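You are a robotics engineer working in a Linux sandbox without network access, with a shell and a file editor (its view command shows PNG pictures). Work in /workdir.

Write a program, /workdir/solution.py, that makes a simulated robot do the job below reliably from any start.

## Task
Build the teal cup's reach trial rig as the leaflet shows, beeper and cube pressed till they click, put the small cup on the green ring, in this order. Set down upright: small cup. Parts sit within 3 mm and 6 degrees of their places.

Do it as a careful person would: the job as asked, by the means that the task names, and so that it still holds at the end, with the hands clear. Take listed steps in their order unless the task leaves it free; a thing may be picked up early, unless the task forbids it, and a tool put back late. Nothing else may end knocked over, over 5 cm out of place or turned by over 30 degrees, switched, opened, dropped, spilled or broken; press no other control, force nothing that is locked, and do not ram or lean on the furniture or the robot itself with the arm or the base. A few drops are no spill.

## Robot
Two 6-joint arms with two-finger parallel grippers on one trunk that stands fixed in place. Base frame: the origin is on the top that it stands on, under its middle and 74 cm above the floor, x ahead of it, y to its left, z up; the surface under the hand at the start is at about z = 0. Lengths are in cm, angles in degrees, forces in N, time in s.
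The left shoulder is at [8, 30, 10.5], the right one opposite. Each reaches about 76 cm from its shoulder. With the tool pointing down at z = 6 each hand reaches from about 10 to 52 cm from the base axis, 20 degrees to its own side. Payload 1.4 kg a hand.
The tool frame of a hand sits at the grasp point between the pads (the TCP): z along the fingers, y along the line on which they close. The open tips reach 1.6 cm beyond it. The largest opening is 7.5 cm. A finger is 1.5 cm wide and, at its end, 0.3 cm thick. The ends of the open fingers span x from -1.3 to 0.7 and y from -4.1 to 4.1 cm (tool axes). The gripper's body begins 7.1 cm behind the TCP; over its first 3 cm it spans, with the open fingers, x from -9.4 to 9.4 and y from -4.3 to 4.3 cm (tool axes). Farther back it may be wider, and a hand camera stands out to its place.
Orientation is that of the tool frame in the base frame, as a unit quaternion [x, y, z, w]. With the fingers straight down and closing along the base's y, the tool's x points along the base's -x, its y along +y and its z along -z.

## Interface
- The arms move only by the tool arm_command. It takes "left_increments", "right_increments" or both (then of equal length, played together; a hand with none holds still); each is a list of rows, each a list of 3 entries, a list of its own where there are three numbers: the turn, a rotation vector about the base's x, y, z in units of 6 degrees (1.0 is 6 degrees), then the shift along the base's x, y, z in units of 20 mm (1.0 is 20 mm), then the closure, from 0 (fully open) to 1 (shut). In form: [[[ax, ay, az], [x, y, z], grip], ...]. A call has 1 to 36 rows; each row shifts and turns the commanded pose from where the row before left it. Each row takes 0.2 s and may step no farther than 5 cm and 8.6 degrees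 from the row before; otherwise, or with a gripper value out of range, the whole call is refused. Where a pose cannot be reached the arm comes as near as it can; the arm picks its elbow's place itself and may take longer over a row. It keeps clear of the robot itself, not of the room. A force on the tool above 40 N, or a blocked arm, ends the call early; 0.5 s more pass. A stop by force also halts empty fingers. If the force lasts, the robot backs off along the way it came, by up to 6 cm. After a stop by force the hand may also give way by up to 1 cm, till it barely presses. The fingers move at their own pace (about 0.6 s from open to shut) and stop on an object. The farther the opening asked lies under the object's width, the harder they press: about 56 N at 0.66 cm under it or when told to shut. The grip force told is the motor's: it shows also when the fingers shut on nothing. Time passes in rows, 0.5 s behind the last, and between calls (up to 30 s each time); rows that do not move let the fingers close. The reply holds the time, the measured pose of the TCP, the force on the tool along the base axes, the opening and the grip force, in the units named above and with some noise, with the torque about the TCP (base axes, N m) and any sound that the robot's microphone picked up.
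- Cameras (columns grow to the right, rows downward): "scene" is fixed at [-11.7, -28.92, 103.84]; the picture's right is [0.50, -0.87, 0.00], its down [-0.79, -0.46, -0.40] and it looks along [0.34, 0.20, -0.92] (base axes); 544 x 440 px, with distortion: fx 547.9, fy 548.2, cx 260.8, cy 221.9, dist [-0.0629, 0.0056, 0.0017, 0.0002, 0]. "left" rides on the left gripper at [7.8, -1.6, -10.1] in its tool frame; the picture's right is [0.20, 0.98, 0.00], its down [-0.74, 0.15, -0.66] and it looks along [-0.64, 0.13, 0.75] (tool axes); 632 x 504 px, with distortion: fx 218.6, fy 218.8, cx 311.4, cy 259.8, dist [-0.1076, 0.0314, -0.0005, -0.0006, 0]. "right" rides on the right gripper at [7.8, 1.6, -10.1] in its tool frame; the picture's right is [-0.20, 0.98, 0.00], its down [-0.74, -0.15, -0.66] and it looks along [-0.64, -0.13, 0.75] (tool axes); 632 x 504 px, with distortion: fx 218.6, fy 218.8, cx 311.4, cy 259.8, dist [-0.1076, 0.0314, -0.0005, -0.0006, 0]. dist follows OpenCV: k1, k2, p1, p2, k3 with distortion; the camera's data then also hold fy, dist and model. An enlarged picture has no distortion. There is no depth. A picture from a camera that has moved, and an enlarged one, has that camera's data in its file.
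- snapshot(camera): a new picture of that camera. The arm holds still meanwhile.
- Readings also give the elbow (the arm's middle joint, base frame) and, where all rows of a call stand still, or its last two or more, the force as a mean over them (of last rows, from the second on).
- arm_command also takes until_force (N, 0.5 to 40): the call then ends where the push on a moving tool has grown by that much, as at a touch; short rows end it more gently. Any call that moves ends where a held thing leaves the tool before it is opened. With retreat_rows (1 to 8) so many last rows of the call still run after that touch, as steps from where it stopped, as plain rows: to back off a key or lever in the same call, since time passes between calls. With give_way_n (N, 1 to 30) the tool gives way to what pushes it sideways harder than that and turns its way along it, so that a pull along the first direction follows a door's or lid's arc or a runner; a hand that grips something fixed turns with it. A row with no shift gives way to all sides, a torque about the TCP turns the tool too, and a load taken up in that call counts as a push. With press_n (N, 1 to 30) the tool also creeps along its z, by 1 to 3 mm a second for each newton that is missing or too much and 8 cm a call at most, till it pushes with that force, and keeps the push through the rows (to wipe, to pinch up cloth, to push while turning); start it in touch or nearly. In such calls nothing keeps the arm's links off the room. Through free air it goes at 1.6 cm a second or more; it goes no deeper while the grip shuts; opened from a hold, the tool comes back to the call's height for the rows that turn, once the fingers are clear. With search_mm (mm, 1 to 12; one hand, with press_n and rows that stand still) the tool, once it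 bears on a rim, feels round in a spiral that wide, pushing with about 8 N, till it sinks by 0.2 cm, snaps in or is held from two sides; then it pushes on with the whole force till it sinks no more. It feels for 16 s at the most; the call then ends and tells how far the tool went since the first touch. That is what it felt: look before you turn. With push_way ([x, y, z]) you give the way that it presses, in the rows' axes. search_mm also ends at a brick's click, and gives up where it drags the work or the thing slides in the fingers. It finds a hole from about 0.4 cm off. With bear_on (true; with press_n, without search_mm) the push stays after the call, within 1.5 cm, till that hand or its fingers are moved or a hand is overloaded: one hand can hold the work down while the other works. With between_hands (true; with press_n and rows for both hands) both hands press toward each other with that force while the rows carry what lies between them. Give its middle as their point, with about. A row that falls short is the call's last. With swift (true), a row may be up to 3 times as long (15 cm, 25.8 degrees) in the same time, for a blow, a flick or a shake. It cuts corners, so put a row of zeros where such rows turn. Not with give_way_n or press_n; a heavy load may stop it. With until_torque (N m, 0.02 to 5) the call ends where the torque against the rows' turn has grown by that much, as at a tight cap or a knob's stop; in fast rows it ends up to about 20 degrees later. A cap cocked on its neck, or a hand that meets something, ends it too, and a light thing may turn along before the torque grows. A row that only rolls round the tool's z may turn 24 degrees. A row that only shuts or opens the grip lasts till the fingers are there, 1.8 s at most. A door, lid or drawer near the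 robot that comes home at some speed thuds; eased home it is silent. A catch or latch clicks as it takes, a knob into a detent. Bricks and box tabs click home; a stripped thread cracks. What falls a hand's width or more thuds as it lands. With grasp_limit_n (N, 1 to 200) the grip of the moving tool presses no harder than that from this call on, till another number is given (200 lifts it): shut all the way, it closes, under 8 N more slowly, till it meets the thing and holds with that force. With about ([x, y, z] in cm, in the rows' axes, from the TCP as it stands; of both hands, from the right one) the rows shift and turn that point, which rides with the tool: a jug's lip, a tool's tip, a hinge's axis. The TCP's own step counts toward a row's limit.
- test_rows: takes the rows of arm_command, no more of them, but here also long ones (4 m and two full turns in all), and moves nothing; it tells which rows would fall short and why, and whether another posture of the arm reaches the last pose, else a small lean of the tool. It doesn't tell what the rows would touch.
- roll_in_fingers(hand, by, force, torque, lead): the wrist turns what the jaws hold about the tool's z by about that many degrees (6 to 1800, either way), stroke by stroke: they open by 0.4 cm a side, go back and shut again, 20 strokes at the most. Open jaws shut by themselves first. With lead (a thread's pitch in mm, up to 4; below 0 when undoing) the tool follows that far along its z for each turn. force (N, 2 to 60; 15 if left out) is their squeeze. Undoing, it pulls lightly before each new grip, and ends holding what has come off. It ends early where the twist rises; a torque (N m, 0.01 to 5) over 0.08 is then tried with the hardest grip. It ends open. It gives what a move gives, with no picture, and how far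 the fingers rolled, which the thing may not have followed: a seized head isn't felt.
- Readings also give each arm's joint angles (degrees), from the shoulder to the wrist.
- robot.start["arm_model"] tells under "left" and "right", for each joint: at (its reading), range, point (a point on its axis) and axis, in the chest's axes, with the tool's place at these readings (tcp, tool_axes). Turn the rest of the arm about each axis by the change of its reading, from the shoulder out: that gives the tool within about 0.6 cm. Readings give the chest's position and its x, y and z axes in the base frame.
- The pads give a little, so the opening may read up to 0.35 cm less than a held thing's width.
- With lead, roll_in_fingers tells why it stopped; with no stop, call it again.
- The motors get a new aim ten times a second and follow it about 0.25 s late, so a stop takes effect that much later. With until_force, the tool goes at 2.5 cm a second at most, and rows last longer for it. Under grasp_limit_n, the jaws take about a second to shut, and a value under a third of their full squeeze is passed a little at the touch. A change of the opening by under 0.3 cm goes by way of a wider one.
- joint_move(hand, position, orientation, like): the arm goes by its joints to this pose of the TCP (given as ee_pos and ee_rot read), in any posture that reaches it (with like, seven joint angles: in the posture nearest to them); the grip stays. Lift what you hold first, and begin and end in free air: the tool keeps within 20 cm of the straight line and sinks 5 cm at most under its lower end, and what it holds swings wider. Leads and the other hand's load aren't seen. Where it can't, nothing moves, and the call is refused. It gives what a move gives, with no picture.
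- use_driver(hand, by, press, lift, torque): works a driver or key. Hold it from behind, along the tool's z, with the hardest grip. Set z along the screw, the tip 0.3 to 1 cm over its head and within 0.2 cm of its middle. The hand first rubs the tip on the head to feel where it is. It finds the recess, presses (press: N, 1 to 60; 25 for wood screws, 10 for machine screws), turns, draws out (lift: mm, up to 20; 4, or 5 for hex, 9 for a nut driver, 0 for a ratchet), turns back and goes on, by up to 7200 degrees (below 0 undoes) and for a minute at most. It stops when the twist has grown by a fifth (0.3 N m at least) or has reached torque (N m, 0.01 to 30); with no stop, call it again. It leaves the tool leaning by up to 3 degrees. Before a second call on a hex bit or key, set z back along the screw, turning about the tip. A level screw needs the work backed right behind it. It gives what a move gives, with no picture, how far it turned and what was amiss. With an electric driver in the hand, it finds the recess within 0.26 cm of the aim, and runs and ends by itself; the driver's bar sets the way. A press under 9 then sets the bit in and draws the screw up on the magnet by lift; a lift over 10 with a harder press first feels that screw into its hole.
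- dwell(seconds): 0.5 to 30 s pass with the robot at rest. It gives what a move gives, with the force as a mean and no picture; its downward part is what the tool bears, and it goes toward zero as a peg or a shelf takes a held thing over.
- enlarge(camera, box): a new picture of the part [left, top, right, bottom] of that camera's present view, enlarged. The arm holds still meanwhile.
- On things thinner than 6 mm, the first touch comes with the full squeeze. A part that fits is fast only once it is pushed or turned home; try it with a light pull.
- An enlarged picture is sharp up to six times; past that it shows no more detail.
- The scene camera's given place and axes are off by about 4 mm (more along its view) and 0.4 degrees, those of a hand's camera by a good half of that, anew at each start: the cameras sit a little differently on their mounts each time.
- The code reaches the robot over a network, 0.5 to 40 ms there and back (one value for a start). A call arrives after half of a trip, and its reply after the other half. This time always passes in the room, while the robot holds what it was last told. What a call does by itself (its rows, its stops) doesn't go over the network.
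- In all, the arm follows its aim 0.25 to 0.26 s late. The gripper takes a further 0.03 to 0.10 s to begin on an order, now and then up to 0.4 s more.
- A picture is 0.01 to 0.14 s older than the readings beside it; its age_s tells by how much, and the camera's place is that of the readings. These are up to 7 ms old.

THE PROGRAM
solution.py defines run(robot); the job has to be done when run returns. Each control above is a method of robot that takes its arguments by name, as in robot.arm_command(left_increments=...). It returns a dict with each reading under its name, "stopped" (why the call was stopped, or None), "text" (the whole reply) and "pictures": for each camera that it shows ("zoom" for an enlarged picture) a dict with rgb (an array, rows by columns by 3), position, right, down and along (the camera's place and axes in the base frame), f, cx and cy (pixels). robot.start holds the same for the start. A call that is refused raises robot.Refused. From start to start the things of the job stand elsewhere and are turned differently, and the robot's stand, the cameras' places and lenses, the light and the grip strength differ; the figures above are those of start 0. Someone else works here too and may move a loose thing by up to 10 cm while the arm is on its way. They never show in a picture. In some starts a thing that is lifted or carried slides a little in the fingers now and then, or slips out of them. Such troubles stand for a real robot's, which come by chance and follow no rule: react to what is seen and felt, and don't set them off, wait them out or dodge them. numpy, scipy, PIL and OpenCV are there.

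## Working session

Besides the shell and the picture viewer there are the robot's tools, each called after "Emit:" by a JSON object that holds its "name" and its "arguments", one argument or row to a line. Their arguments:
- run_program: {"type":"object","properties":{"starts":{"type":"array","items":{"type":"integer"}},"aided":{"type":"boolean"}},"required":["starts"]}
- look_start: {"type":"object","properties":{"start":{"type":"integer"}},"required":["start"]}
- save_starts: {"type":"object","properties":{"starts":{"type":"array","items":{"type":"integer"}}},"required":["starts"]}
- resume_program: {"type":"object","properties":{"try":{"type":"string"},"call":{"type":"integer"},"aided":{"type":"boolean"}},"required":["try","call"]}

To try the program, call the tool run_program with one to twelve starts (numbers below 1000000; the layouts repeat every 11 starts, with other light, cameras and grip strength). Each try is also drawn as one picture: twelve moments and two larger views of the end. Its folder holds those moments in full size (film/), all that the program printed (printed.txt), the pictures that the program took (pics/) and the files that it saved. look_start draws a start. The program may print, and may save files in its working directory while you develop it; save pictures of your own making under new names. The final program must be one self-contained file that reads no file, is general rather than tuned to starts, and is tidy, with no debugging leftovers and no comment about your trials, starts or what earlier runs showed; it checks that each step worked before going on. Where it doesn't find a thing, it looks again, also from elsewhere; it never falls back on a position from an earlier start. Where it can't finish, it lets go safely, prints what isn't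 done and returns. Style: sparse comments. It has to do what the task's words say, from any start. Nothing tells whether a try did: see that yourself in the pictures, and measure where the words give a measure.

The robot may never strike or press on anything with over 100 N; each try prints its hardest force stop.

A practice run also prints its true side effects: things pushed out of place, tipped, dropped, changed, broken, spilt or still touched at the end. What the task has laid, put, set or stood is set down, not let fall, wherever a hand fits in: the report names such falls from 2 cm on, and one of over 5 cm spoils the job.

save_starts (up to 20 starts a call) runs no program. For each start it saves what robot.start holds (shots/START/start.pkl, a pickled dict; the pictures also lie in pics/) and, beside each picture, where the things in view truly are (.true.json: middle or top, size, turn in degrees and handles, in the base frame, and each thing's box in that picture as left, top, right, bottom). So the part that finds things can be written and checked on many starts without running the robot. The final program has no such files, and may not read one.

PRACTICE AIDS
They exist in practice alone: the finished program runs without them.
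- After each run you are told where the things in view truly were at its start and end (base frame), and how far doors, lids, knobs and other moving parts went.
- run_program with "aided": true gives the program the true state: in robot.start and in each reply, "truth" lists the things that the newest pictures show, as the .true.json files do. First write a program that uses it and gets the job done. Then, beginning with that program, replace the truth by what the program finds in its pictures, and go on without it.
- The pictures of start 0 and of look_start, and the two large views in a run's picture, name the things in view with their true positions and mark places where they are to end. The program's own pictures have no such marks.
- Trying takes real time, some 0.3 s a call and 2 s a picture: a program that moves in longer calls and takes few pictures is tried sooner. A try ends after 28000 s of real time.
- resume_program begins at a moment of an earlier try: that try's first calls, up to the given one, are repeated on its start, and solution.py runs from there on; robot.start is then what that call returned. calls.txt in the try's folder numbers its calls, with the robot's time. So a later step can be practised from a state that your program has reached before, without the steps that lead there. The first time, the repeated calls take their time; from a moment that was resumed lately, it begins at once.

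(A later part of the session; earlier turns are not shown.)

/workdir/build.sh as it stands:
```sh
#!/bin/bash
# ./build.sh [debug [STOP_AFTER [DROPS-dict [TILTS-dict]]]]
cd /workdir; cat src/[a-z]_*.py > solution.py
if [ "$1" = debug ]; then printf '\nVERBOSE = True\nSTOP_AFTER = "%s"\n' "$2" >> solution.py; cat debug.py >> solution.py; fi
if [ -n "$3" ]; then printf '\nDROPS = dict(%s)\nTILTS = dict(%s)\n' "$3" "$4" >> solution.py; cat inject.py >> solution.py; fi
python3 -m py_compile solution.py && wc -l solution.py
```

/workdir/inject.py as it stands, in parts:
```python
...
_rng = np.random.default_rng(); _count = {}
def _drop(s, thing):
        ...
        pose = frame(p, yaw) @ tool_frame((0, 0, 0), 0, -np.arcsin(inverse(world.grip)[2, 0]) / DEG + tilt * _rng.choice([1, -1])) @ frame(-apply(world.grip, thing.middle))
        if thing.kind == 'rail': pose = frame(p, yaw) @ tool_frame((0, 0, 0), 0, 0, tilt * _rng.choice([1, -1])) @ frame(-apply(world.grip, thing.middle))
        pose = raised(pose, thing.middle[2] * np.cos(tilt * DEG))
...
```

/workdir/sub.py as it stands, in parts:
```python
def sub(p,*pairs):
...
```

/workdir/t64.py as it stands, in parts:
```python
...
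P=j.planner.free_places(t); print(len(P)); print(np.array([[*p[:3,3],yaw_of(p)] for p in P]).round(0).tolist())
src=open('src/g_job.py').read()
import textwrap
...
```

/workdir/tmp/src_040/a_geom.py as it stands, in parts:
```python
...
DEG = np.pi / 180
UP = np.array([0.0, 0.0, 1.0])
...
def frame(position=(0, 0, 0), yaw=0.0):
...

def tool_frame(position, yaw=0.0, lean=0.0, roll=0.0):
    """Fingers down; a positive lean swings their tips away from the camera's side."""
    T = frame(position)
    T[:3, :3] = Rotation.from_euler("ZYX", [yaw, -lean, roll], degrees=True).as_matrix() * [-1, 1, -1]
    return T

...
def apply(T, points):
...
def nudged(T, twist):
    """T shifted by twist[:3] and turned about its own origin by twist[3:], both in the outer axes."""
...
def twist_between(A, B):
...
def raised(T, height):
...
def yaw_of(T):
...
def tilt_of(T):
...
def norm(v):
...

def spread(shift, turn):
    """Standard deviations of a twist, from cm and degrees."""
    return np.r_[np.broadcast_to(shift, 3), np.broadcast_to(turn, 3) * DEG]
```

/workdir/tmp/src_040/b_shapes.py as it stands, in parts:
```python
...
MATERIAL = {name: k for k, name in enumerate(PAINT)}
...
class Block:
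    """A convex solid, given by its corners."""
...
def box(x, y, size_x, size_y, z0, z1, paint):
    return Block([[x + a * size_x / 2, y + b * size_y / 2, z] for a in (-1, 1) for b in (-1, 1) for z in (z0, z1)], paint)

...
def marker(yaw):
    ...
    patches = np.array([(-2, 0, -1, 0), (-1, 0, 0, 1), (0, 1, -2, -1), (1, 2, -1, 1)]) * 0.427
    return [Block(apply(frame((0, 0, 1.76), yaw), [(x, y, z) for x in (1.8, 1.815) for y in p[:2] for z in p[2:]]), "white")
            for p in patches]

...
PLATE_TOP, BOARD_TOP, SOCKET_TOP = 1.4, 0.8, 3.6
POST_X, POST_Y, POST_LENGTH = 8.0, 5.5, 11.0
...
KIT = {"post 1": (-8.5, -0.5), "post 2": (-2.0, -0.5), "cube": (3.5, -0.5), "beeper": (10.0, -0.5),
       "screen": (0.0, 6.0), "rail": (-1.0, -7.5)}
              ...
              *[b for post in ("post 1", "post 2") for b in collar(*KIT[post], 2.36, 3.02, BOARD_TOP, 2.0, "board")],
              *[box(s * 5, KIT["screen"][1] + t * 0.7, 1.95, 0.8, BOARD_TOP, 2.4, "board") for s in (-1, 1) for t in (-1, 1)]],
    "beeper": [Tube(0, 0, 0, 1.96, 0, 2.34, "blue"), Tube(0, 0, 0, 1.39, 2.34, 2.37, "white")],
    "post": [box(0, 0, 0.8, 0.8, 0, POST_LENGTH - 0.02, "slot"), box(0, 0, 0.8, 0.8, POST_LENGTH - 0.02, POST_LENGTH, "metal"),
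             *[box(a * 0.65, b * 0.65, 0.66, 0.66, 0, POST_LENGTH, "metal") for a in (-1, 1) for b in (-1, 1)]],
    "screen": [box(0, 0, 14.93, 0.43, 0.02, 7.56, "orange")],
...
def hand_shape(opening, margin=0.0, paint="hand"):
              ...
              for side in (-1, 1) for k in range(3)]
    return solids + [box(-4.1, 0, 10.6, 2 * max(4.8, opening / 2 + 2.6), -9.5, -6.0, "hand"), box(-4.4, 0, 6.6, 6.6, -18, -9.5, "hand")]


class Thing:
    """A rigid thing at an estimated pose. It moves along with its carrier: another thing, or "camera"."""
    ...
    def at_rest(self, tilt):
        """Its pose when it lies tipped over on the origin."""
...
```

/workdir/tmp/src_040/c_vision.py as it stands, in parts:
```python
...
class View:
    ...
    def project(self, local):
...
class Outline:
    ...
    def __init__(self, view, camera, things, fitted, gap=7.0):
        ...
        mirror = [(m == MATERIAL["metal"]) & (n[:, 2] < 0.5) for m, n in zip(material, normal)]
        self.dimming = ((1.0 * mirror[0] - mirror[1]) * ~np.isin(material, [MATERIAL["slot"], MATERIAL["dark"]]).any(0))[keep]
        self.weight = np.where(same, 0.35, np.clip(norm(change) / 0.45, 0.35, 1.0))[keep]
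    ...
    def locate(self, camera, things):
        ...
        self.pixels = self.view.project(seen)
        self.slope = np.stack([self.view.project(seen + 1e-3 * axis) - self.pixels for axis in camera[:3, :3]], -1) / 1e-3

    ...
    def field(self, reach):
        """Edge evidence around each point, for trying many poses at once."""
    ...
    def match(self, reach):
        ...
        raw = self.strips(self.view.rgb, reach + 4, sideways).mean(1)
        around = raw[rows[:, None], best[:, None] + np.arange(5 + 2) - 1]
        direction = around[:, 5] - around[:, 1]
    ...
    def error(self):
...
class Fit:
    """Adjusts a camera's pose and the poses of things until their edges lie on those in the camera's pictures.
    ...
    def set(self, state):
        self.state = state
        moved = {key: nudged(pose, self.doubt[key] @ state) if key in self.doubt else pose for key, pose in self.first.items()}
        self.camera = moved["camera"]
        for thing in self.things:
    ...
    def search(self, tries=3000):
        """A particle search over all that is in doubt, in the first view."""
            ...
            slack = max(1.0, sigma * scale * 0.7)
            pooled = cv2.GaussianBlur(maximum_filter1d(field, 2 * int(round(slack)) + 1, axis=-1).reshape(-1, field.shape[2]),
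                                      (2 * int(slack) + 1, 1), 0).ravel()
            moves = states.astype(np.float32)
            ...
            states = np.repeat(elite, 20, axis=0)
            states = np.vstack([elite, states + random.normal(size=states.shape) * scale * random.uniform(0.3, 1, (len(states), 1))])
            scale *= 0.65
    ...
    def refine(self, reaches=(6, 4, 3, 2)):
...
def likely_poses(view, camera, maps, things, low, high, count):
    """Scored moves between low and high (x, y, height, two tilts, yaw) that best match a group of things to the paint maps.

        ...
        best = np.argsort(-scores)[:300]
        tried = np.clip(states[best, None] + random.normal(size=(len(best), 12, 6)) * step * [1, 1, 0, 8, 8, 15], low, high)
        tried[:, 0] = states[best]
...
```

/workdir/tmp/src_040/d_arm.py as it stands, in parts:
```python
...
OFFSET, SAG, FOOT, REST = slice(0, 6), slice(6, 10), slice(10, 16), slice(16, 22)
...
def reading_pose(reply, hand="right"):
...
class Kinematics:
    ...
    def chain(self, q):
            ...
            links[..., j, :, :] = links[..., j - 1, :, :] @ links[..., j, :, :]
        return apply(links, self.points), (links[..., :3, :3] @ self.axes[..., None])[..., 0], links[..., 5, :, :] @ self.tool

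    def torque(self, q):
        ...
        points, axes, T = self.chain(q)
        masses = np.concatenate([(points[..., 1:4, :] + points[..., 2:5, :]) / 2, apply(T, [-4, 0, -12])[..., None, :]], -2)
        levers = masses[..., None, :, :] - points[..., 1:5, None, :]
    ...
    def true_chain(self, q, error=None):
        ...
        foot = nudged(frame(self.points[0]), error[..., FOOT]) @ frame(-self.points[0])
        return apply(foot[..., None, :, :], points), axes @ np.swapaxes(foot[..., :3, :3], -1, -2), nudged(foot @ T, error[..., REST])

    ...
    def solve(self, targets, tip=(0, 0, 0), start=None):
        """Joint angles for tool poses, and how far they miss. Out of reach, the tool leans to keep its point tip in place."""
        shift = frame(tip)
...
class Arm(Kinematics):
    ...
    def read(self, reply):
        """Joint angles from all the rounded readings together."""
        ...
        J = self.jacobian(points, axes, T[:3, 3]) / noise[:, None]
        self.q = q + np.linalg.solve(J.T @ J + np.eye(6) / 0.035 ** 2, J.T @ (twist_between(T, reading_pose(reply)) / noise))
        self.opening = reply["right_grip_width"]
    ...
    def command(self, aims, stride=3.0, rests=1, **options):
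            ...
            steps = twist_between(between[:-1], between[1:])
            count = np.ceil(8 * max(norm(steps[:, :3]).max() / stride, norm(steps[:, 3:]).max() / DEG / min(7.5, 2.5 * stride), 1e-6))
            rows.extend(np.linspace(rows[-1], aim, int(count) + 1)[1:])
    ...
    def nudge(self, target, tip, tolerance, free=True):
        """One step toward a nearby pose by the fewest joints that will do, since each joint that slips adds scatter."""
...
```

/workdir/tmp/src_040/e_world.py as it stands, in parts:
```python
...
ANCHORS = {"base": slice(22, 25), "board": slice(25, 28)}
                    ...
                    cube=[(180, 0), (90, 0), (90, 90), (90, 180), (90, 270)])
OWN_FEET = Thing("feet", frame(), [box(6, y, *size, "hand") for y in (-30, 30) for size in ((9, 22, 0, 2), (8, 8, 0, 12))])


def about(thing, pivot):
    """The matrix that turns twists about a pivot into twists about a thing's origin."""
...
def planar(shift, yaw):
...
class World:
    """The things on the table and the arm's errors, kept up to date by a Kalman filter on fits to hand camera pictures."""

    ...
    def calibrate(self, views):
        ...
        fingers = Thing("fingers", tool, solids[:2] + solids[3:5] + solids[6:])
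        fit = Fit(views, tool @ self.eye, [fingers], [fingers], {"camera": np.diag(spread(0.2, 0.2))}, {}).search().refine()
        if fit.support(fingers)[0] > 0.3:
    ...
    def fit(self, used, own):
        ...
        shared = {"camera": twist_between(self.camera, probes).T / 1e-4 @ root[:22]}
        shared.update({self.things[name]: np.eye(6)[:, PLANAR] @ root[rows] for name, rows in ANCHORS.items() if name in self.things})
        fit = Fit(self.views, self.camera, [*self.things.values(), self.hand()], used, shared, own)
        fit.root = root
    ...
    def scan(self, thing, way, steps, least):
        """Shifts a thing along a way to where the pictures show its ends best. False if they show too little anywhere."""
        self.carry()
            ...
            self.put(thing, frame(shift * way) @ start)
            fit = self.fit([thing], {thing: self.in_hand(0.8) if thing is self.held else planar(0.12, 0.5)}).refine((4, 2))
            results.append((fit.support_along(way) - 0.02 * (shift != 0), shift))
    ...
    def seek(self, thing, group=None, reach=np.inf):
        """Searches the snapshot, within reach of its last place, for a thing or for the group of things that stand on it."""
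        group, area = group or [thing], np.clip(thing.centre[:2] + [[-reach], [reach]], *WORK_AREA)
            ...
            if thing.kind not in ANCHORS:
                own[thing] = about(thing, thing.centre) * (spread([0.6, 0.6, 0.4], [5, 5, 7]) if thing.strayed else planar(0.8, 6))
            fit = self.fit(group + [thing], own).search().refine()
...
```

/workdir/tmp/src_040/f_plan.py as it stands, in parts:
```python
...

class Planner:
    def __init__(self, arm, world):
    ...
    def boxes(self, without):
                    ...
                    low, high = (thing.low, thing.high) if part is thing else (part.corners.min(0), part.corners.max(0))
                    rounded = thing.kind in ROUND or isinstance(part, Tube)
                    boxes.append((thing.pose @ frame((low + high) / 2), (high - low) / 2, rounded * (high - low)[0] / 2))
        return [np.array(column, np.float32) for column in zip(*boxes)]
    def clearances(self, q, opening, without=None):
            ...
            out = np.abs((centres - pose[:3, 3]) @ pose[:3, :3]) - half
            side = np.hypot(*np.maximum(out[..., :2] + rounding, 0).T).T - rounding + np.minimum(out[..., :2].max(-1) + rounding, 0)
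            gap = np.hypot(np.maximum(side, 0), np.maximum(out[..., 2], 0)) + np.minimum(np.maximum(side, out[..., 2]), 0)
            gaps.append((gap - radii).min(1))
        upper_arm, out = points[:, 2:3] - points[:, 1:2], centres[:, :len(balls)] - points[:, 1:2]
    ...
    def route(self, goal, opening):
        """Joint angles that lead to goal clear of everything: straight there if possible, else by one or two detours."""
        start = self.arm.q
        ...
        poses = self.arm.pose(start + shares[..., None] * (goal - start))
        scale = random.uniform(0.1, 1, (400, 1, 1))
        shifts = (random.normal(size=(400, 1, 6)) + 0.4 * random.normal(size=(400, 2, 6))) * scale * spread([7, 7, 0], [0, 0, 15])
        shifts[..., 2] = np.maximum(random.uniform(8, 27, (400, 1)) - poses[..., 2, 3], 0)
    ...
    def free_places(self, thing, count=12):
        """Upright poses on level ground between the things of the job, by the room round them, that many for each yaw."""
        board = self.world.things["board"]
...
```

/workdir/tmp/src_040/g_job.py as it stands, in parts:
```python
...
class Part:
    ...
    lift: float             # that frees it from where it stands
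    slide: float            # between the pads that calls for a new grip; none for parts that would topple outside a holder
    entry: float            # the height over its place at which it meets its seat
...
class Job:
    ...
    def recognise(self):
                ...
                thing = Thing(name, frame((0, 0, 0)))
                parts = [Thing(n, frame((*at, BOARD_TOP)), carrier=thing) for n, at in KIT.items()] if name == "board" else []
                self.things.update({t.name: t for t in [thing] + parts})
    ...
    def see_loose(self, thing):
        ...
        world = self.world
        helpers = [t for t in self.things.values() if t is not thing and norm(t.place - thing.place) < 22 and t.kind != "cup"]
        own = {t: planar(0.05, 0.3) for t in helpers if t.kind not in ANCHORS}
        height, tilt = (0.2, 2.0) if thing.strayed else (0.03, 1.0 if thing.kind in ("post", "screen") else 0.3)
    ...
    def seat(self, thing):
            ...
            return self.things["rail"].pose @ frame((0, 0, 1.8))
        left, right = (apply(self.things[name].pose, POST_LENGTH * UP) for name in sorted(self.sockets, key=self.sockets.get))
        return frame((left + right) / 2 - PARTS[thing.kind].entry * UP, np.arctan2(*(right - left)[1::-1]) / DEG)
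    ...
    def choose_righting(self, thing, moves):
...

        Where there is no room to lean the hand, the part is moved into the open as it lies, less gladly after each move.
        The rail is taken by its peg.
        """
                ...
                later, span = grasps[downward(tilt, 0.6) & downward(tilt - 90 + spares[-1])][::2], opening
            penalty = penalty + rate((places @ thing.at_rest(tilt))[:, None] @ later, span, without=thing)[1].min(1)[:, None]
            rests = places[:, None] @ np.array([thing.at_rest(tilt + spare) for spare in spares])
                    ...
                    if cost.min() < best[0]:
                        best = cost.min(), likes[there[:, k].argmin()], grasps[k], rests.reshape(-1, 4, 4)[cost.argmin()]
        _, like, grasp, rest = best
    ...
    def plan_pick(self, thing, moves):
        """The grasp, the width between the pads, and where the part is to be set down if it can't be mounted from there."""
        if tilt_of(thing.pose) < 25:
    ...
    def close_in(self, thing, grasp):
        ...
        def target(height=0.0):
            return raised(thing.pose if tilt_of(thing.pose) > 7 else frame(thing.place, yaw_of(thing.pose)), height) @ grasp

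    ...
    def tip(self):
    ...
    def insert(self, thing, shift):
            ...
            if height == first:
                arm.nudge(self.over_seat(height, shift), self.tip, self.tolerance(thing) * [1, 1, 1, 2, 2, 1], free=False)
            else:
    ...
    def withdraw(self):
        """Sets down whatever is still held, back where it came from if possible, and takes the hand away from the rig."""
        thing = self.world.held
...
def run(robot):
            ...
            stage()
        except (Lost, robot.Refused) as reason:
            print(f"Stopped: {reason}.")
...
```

```bash
cd /workdir && python3 - <<'E'
from sub import sub
sub('src/b_shapes.py',
("""    return Block([[x + a * size_x / 2, y + b * size_y / 2, z] for a in (-1, 1) for b in (-1, 1) for z in (z0, z1)], paint)""",
"""    corners = [[x + a * size_x / 2, y + b * size_y / 2, z] for a in (-1, 1) for b in (-1, 1) for z in (z0, z1)]
    return Block(corners, paint)"""),
("""    return [Block(apply(frame((0, 0, 1.76), yaw), [(x, y, z) for x in (1.8, 1.815) for y in p[:2] for z in p[2:]]), "white")
            for p in patches]""",
"""    corners = [[(x, y, z) for x in (1.8, 1.815) for y in p[:2] for z in p[2:]] for p in patches]
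    return [Block(patch, "white") for patch in apply(frame((0, 0, 1.76), yaw), corners)]"""),
("""2.4, "board") for s in (-1, 1) for t in (-1, 1)]],""","""2.4, "board")
                for s in (-1, 1) for t in (-1, 1)]],"""),
(""""slot"), box(0, 0, 0.8, 0.8, POST_LENGTH - 0.02, POST_LENGTH, "metal"),""",""""slot"),
             box(0, 0, 0.8, 0.8, POST_LENGTH - 0.02, POST_LENGTH, "metal"),"""),
("""-9.5, -6.0, "hand"), box(-4.4""","""-9.5, -6.0, "hand"),
                     box(-4.4"""))
sub('src/c_vision.py',
("""        self.dimming = ((1.0 * mirror[0] - mirror[1]) * ~np.isin(material, [MATERIAL["slot"], MATERIAL["dark"]]).any(0))[keep]""",
"""        beside_dark = np.isin(material, [MATERIAL["slot"], MATERIAL["dark"]]).any(0)
        self.dimming = ((1.0 * mirror[0] - mirror[1]) * ~beside_dark)[keep]"""),
("""        self.slope = np.stack([self.view.project(seen + 1e-3 * axis) - self.pixels for axis in camera[:3, :3]], -1) / 1e-3""",
"""        shifted = [self.view.project(seen + 1e-3 * axis) - self.pixels for axis in camera[:3, :3]]
        self.slope = np.stack(shifted, -1) / 1e-3"""),
("""if key in self.doubt else pose for key, pose in self.first.items()}""","""if key in self.doubt else pose
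                 for key, pose in self.first.items()}"""),
("""            pooled = cv2.GaussianBlur(maximum_filter1d(field, 2 * int(round(slack)) + 1, axis=-1).reshape(-1, field.shape[2]),
                                      (2 * int(slack) + 1, 1), 0).ravel()""",
"""            pooled = maximum_filter1d(field, 2 * int(round(slack)) + 1, axis=-1).reshape(-1, field.shape[2])
            pooled = cv2.GaussianBlur(pooled, (2 * int(slack) + 1, 1), 0).ravel()"""),
("""            states = np.vstack([elite, states + random.normal(size=states.shape) * scale * random.uniform(0.3, 1, (len(states), 1))])""",
"""            scatter = random.normal(size=states.shape) * scale * random.uniform(0.3, 1, (len(states), 1))
            states = np.vstack([elite, states + scatter])"""),
("""Scored moves between low and high (x, y, height, two tilts, yaw) that best match a group of things to the paint maps.""",
"""Scored moves between low and high (x, y, height, two tilts, yaw) that best match things to the paint maps."""),
("""        tried = np.clip(states[best, None] + random.normal(size=(len(best), 12, 6)) * step * [1, 1, 0, 8, 8, 15], low, high)""",
"""        scatter = random.normal(size=(len(best), 12, 6)) * step * [1, 1, 0, 8, 8, 15]
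        tried = np.clip(states[best, None] + scatter, low, high)"""),
("np.arange(5 + 2)","np.arange(7)"))
sub('src/d_arm.py',
("""        return apply(links, self.points), (links[..., :3, :3] @ self.axes[..., None])[..., 0], links[..., 5, :, :] @ self.tool""",
"""        axes = (links[..., :3, :3] @ self.axes[..., None])[..., 0]
        return apply(links, self.points), axes, links[..., 5, :, :] @ self.tool"""),
("""        masses = np.concatenate([(points[..., 1:4, :] + points[..., 2:5, :]) / 2, apply(T, [-4, 0, -12])[..., None, :]], -2)""",
"""        hand = apply(T, [-4, 0, -12])[..., None, :]
        masses = np.concatenate([(points[..., 1:4, :] + points[..., 2:5, :]) / 2, hand], -2)"""),
("""        return apply(foot[..., None, :, :], points), axes @ np.swapaxes(foot[..., :3, :3], -1, -2), nudged(foot @ T, error[..., REST])""",
"""        points, axes = apply(foot[..., None, :, :], points), axes @ np.swapaxes(foot[..., :3, :3], -1, -2)
        return points, axes, nudged(foot @ T, error[..., REST])"""),
("""Out of reach, the tool leans to keep its point tip in place.""","""Out of reach, the tool leans about its point tip."""),
("""        self.q = q + np.linalg.solve(J.T @ J + np.eye(6) / 0.035 ** 2, J.T @ (twist_between(T, reading_pose(reply)) / noise))""",
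"""        miss = twist_between(T, reading_pose(reply)) / noise
        self.q = q + np.linalg.solve(J.T @ J + np.eye(6) / 0.035 ** 2, J.T @ miss)"""),
("""            count = np.ceil(8 * max(norm(steps[:, :3]).max() / stride, norm(steps[:, 3:]).max() / DEG / min(7.5, 2.5 * stride), 1e-6))""",
"""            shift, angle = norm(steps[:, :3]).max(), norm(steps[:, 3:]).max() / DEG
            count = np.ceil(8 * max(shift / stride, angle / min(7.5, 2.5 * stride), 1e-6))"""))
sub('src/e_world.py',
("""[box(6, y, *size, "hand") for y in (-30, 30) for size in ((9, 22, 0, 2), (8, 8, 0, 12))])""",
"""[box(6, y, *size, "hand") for y in (-30, 30)
                                   for size in ((9, 22, 0, 2), (8, 8, 0, 12))])"""),
("kept up to date by a Kalman filter on fits to hand camera pictures.","kept up to date by a Kalman filter on fits to pictures."),
("""        fit = Fit(views, tool @ self.eye, [fingers], [fingers], {"camera": np.diag(spread(0.2, 0.2))}, {}).search().refine()""",
"""        doubt = {"camera": np.diag(spread(0.2, 0.2))}
        fit = Fit(views, tool @ self.eye, [fingers], [fingers], doubt, {}).search().refine()"""),
("""@ root[rows] for name, rows in ANCHORS.items() if name in self.things})""","""@ root[rows]
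                       for name, rows in ANCHORS.items() if name in self.things})"""),
("Shifts a thing along a way to where the pictures show its ends best. False if they show too little anywhere.","Shifts a thing along a way to where the pictures show its ends best. False if they show too little."),
("""            fit = self.fit([thing], {thing: self.in_hand(0.8) if thing is self.held else planar(0.12, 0.5)}).refine((4, 2))""",
"""            doubt = self.in_hand(0.8) if thing is self.held else planar(0.12, 0.5)
            fit = self.fit([thing], {thing: doubt}).refine((4, 2))"""),
("for a thing or for the group of things that stand on it.","for a thing or for a group that stands on it."),
("""                own[thing] = about(thing, thing.centre) * (spread([0.6, 0.6, 0.4], [5, 5, 7]) if thing.strayed else planar(0.8, 6))""",
"""                doubt = spread([0.6, 0.6, 0.4], [5, 5, 7]) if thing.strayed else planar(0.8, 6)
                own[thing] = about(thing, thing.centre) * doubt"""))
sub('src/f_plan.py',
("""                    rounded = thing.kind in ROUND or isinstance(part, Tube)
                    boxes.append((thing.pose @ frame((low + high) / 2), (high - low) / 2, rounded * (high - low)[0] / 2))""",
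"""                    half, rounded = (high - low) / 2, thing.kind in ROUND or isinstance(part, Tube)
                    boxes.append((thing.pose @ frame((low + high) / 2), half, rounded * half[0]))"""),
("""            side = np.hypot(*np.maximum(out[..., :2] + rounding, 0).T).T - rounding + np.minimum(out[..., :2].max(-1) + rounding, 0)
            gap = np.hypot(np.maximum(side, 0), np.maximum(out[..., 2], 0)) + np.minimum(np.maximum(side, out[..., 2]), 0)
            gaps.append((gap - radii).min(1))""",
"""            side = past_corner(out[..., 0] + rounding, out[..., 1] + rounding) - rounding
            gaps.append((past_corner(side, out[..., 2]) - radii).min(1))"""),
("""class Planner:""",'''def past_corner(a, b):
    """The signed distance from a square corner, given those from its two sides."""
    return np.hypot(np.maximum(a, 0), np.maximum(b, 0)) + np.minimum(np.maximum(a, b), 0)


class Planner:'''),
("Joint angles that lead to goal clear of everything: straight there if possible, else by one or two detours.","Joint angles that lead to goal clear of everything: straight there if possible, else by a detour."),
("""        scale = random.uniform(0.1, 1, (400, 1, 1))
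        shifts = (random.normal(size=(400, 1, 6)) + 0.4 * random.normal(size=(400, 2, 6))) * scale * spread([7, 7, 0], [0, 0, 15])""",
"""        scale = random.uniform(0.1, 1, (400, 1, 1)) * spread([7, 7, 0], [0, 0, 15])
        shifts = (random.normal(size=(400, 1, 6)) + 0.4 * random.normal(size=(400, 2, 6))) * scale"""),
("Upright poses on level ground between the things of the job, by the room round them, that many for each yaw.","The roomiest upright poses on level ground between the things of the job, that many for each yaw."))
sub('src/g_job.py',
("# between the pads that calls for a new grip; none for parts that would topple outside a holder","# between the pads that calls for a new grip; none for parts that topple easily"),
("""                parts = [Thing(n, frame((*at, BOARD_TOP)), carrier=thing) for n, at in KIT.items()] if name == "board" else []""",
"""                parts = [Thing(n, frame((*at, BOARD_TOP)), carrier=thing) for n, at in KIT.items() if name == "board"]"""),
("""        helpers = [t for t in self.things.values() if t is not thing and norm(t.place - thing.place) < 22 and t.kind != "cup"]""",
"""        helpers = [t for t in self.things.values()
                   if t is not thing and norm(t.place - thing.place) < 22 and t.kind != "cup"]"""),
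("""        left, right = (apply(self.things[name].pose, POST_LENGTH * UP) for name in sorted(self.sockets, key=self.sockets.get))""",
"""        posts = sorted(self.sockets, key=self.sockets.get)
        left, right = (apply(self.things[name].pose, POST_LENGTH * UP) for name in posts)"""),
("""        Where there is no room to lean the hand, the part is moved into the open as it lies, less gladly after each move.
        The rail is taken by its peg.""","""        Where there is no room to lean the hand, the part is first moved into the open as it lies;
        each move made so far counts against that. The rail is taken by its peg."""),
("""            penalty = penalty + rate((places @ thing.at_rest(tilt))[:, None] @ later, span, without=thing)[1].min(1)[:, None]""",
"""            next_picks = (places @ thing.at_rest(tilt))[:, None] @ later
            penalty = penalty + rate(next_picks, span, without=thing)[1].min(1)[:, None]"""),
("""                        best = cost.min(), likes[there[:, k].argmin()], grasps[k], rests.reshape(-1, 4, 4)[cost.argmin()]""",
"""                        rest = rests.reshape(-1, 4, 4)[cost.argmin()]
                        best = cost.min(), likes[there[:, k].argmin()], grasps[k], rest"""),
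("The grasp, the width between the pads, and where the part is to be set down if it can't be mounted from there.","The grasp, the width between the pads, and where to set the part down if it can't be mounted from there."),
("""            return raised(thing.pose if tilt_of(thing.pose) > 7 else frame(thing.place, yaw_of(thing.pose)), height) @ grasp""",
"""            pose = thing.pose if tilt_of(thing.pose) > 7 else frame(thing.place, yaw_of(thing.pose))
            return raised(pose, height) @ grasp"""),
("""                arm.nudge(self.over_seat(height, shift), self.tip, self.tolerance(thing) * [1, 1, 1, 2, 2, 1], free=False)""",
"""                tolerance = self.tolerance(thing) * [1, 1, 1, 2, 2, 1]
                arm.nudge(self.over_seat(height, shift), self.tip, tolerance, free=False)"""),
("Sets down whatever is still held, back where it came from if possible, and takes the hand away from the rig.","Sets down whatever is still held, where it came from if possible, and takes the hand away from the rig."),
("        except (Lost, robot.Refused) as reason:","        except Exception as reason:"))
sub('src/a_geom.py',
("def tool_frame(position, yaw=0.0, lean=0.0, roll=0.0):","def tool_frame(position, yaw=0.0, lean=0.0):"),
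("""Rotation.from_euler("ZYX", [yaw, -lean, roll], degrees=True)""","""Rotation.from_euler("ZY", [yaw, -lean], degrees=True)"""),
("""def spread(shift, turn):""","""def spread(shift, angle):"""),("np.broadcast_to(turn, 3)","np.broadcast_to(angle, 3)"))
sub('inject.py',("tool_frame((0, 0, 0), 0, 0, tilt * _rng.choice([1, -1]))","nudged(np.eye(4), np.r_[0, 0, 0, tilt * _rng.choice([1, -1]) * DEG, 0, 0]) @ tool_frame((0, 0, 0))"))
E
./build.sh; awk 'length>120' solution.py | wc -l
cat > t66.py <<'E'
import glob,pickle,numpy as np
def load(d):
    g={'__name__':'__main__'}
    for f in sorted(glob.glob(d+'/[a-z]_*.py')): exec(compile(open(f).read(),f,'exec'),g)
    return g
A,B=load('tmp/src_040'),load('src')
for k in A['SHAPES']: print(k, all(np.allclose(a.corners,b.corners) and a.material==b.material for a,b in zip(A['SHAPES'][k],B['SHAPES'][k])), len(A['SHAPES'][k])==len(B['SHAPES'][k]))
print(np.allclose(A['tool_frame']((1,2,3),40,25),B['tool_frame']((1,2,3),40,25)))
start=pickle.load(open('shots/3/start.pkl','rb'))
class R: pass
R.start=start
out=[]
for g in (A,B):
    j=g['Job'](R); j.recognise(); q=j.arm.q+np.random.default_rng(0).normal(size=(20,6))*15
    out.append((list(j.things),[t.pose for t in j.things.values()], j.planner.clearances(q,5), j.arm.pose(q), j.arm.q))
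print(out[0][0],out[1][0]); print([float(np.abs(np.array(a)-np.array(b)).max()) if len(a) else None for a,b in zip(out[0][1:],out[1][1:])])
E
OMP_NUM_THREADS=1 python3 t66.py
```

```text
1929 solution.py
0
base True True
board True True
beeper True True
post True True
screen True True
rail True True
cube True True
cup True True
True
[] []
[None, 0.0, 0.0, 0.0]
```

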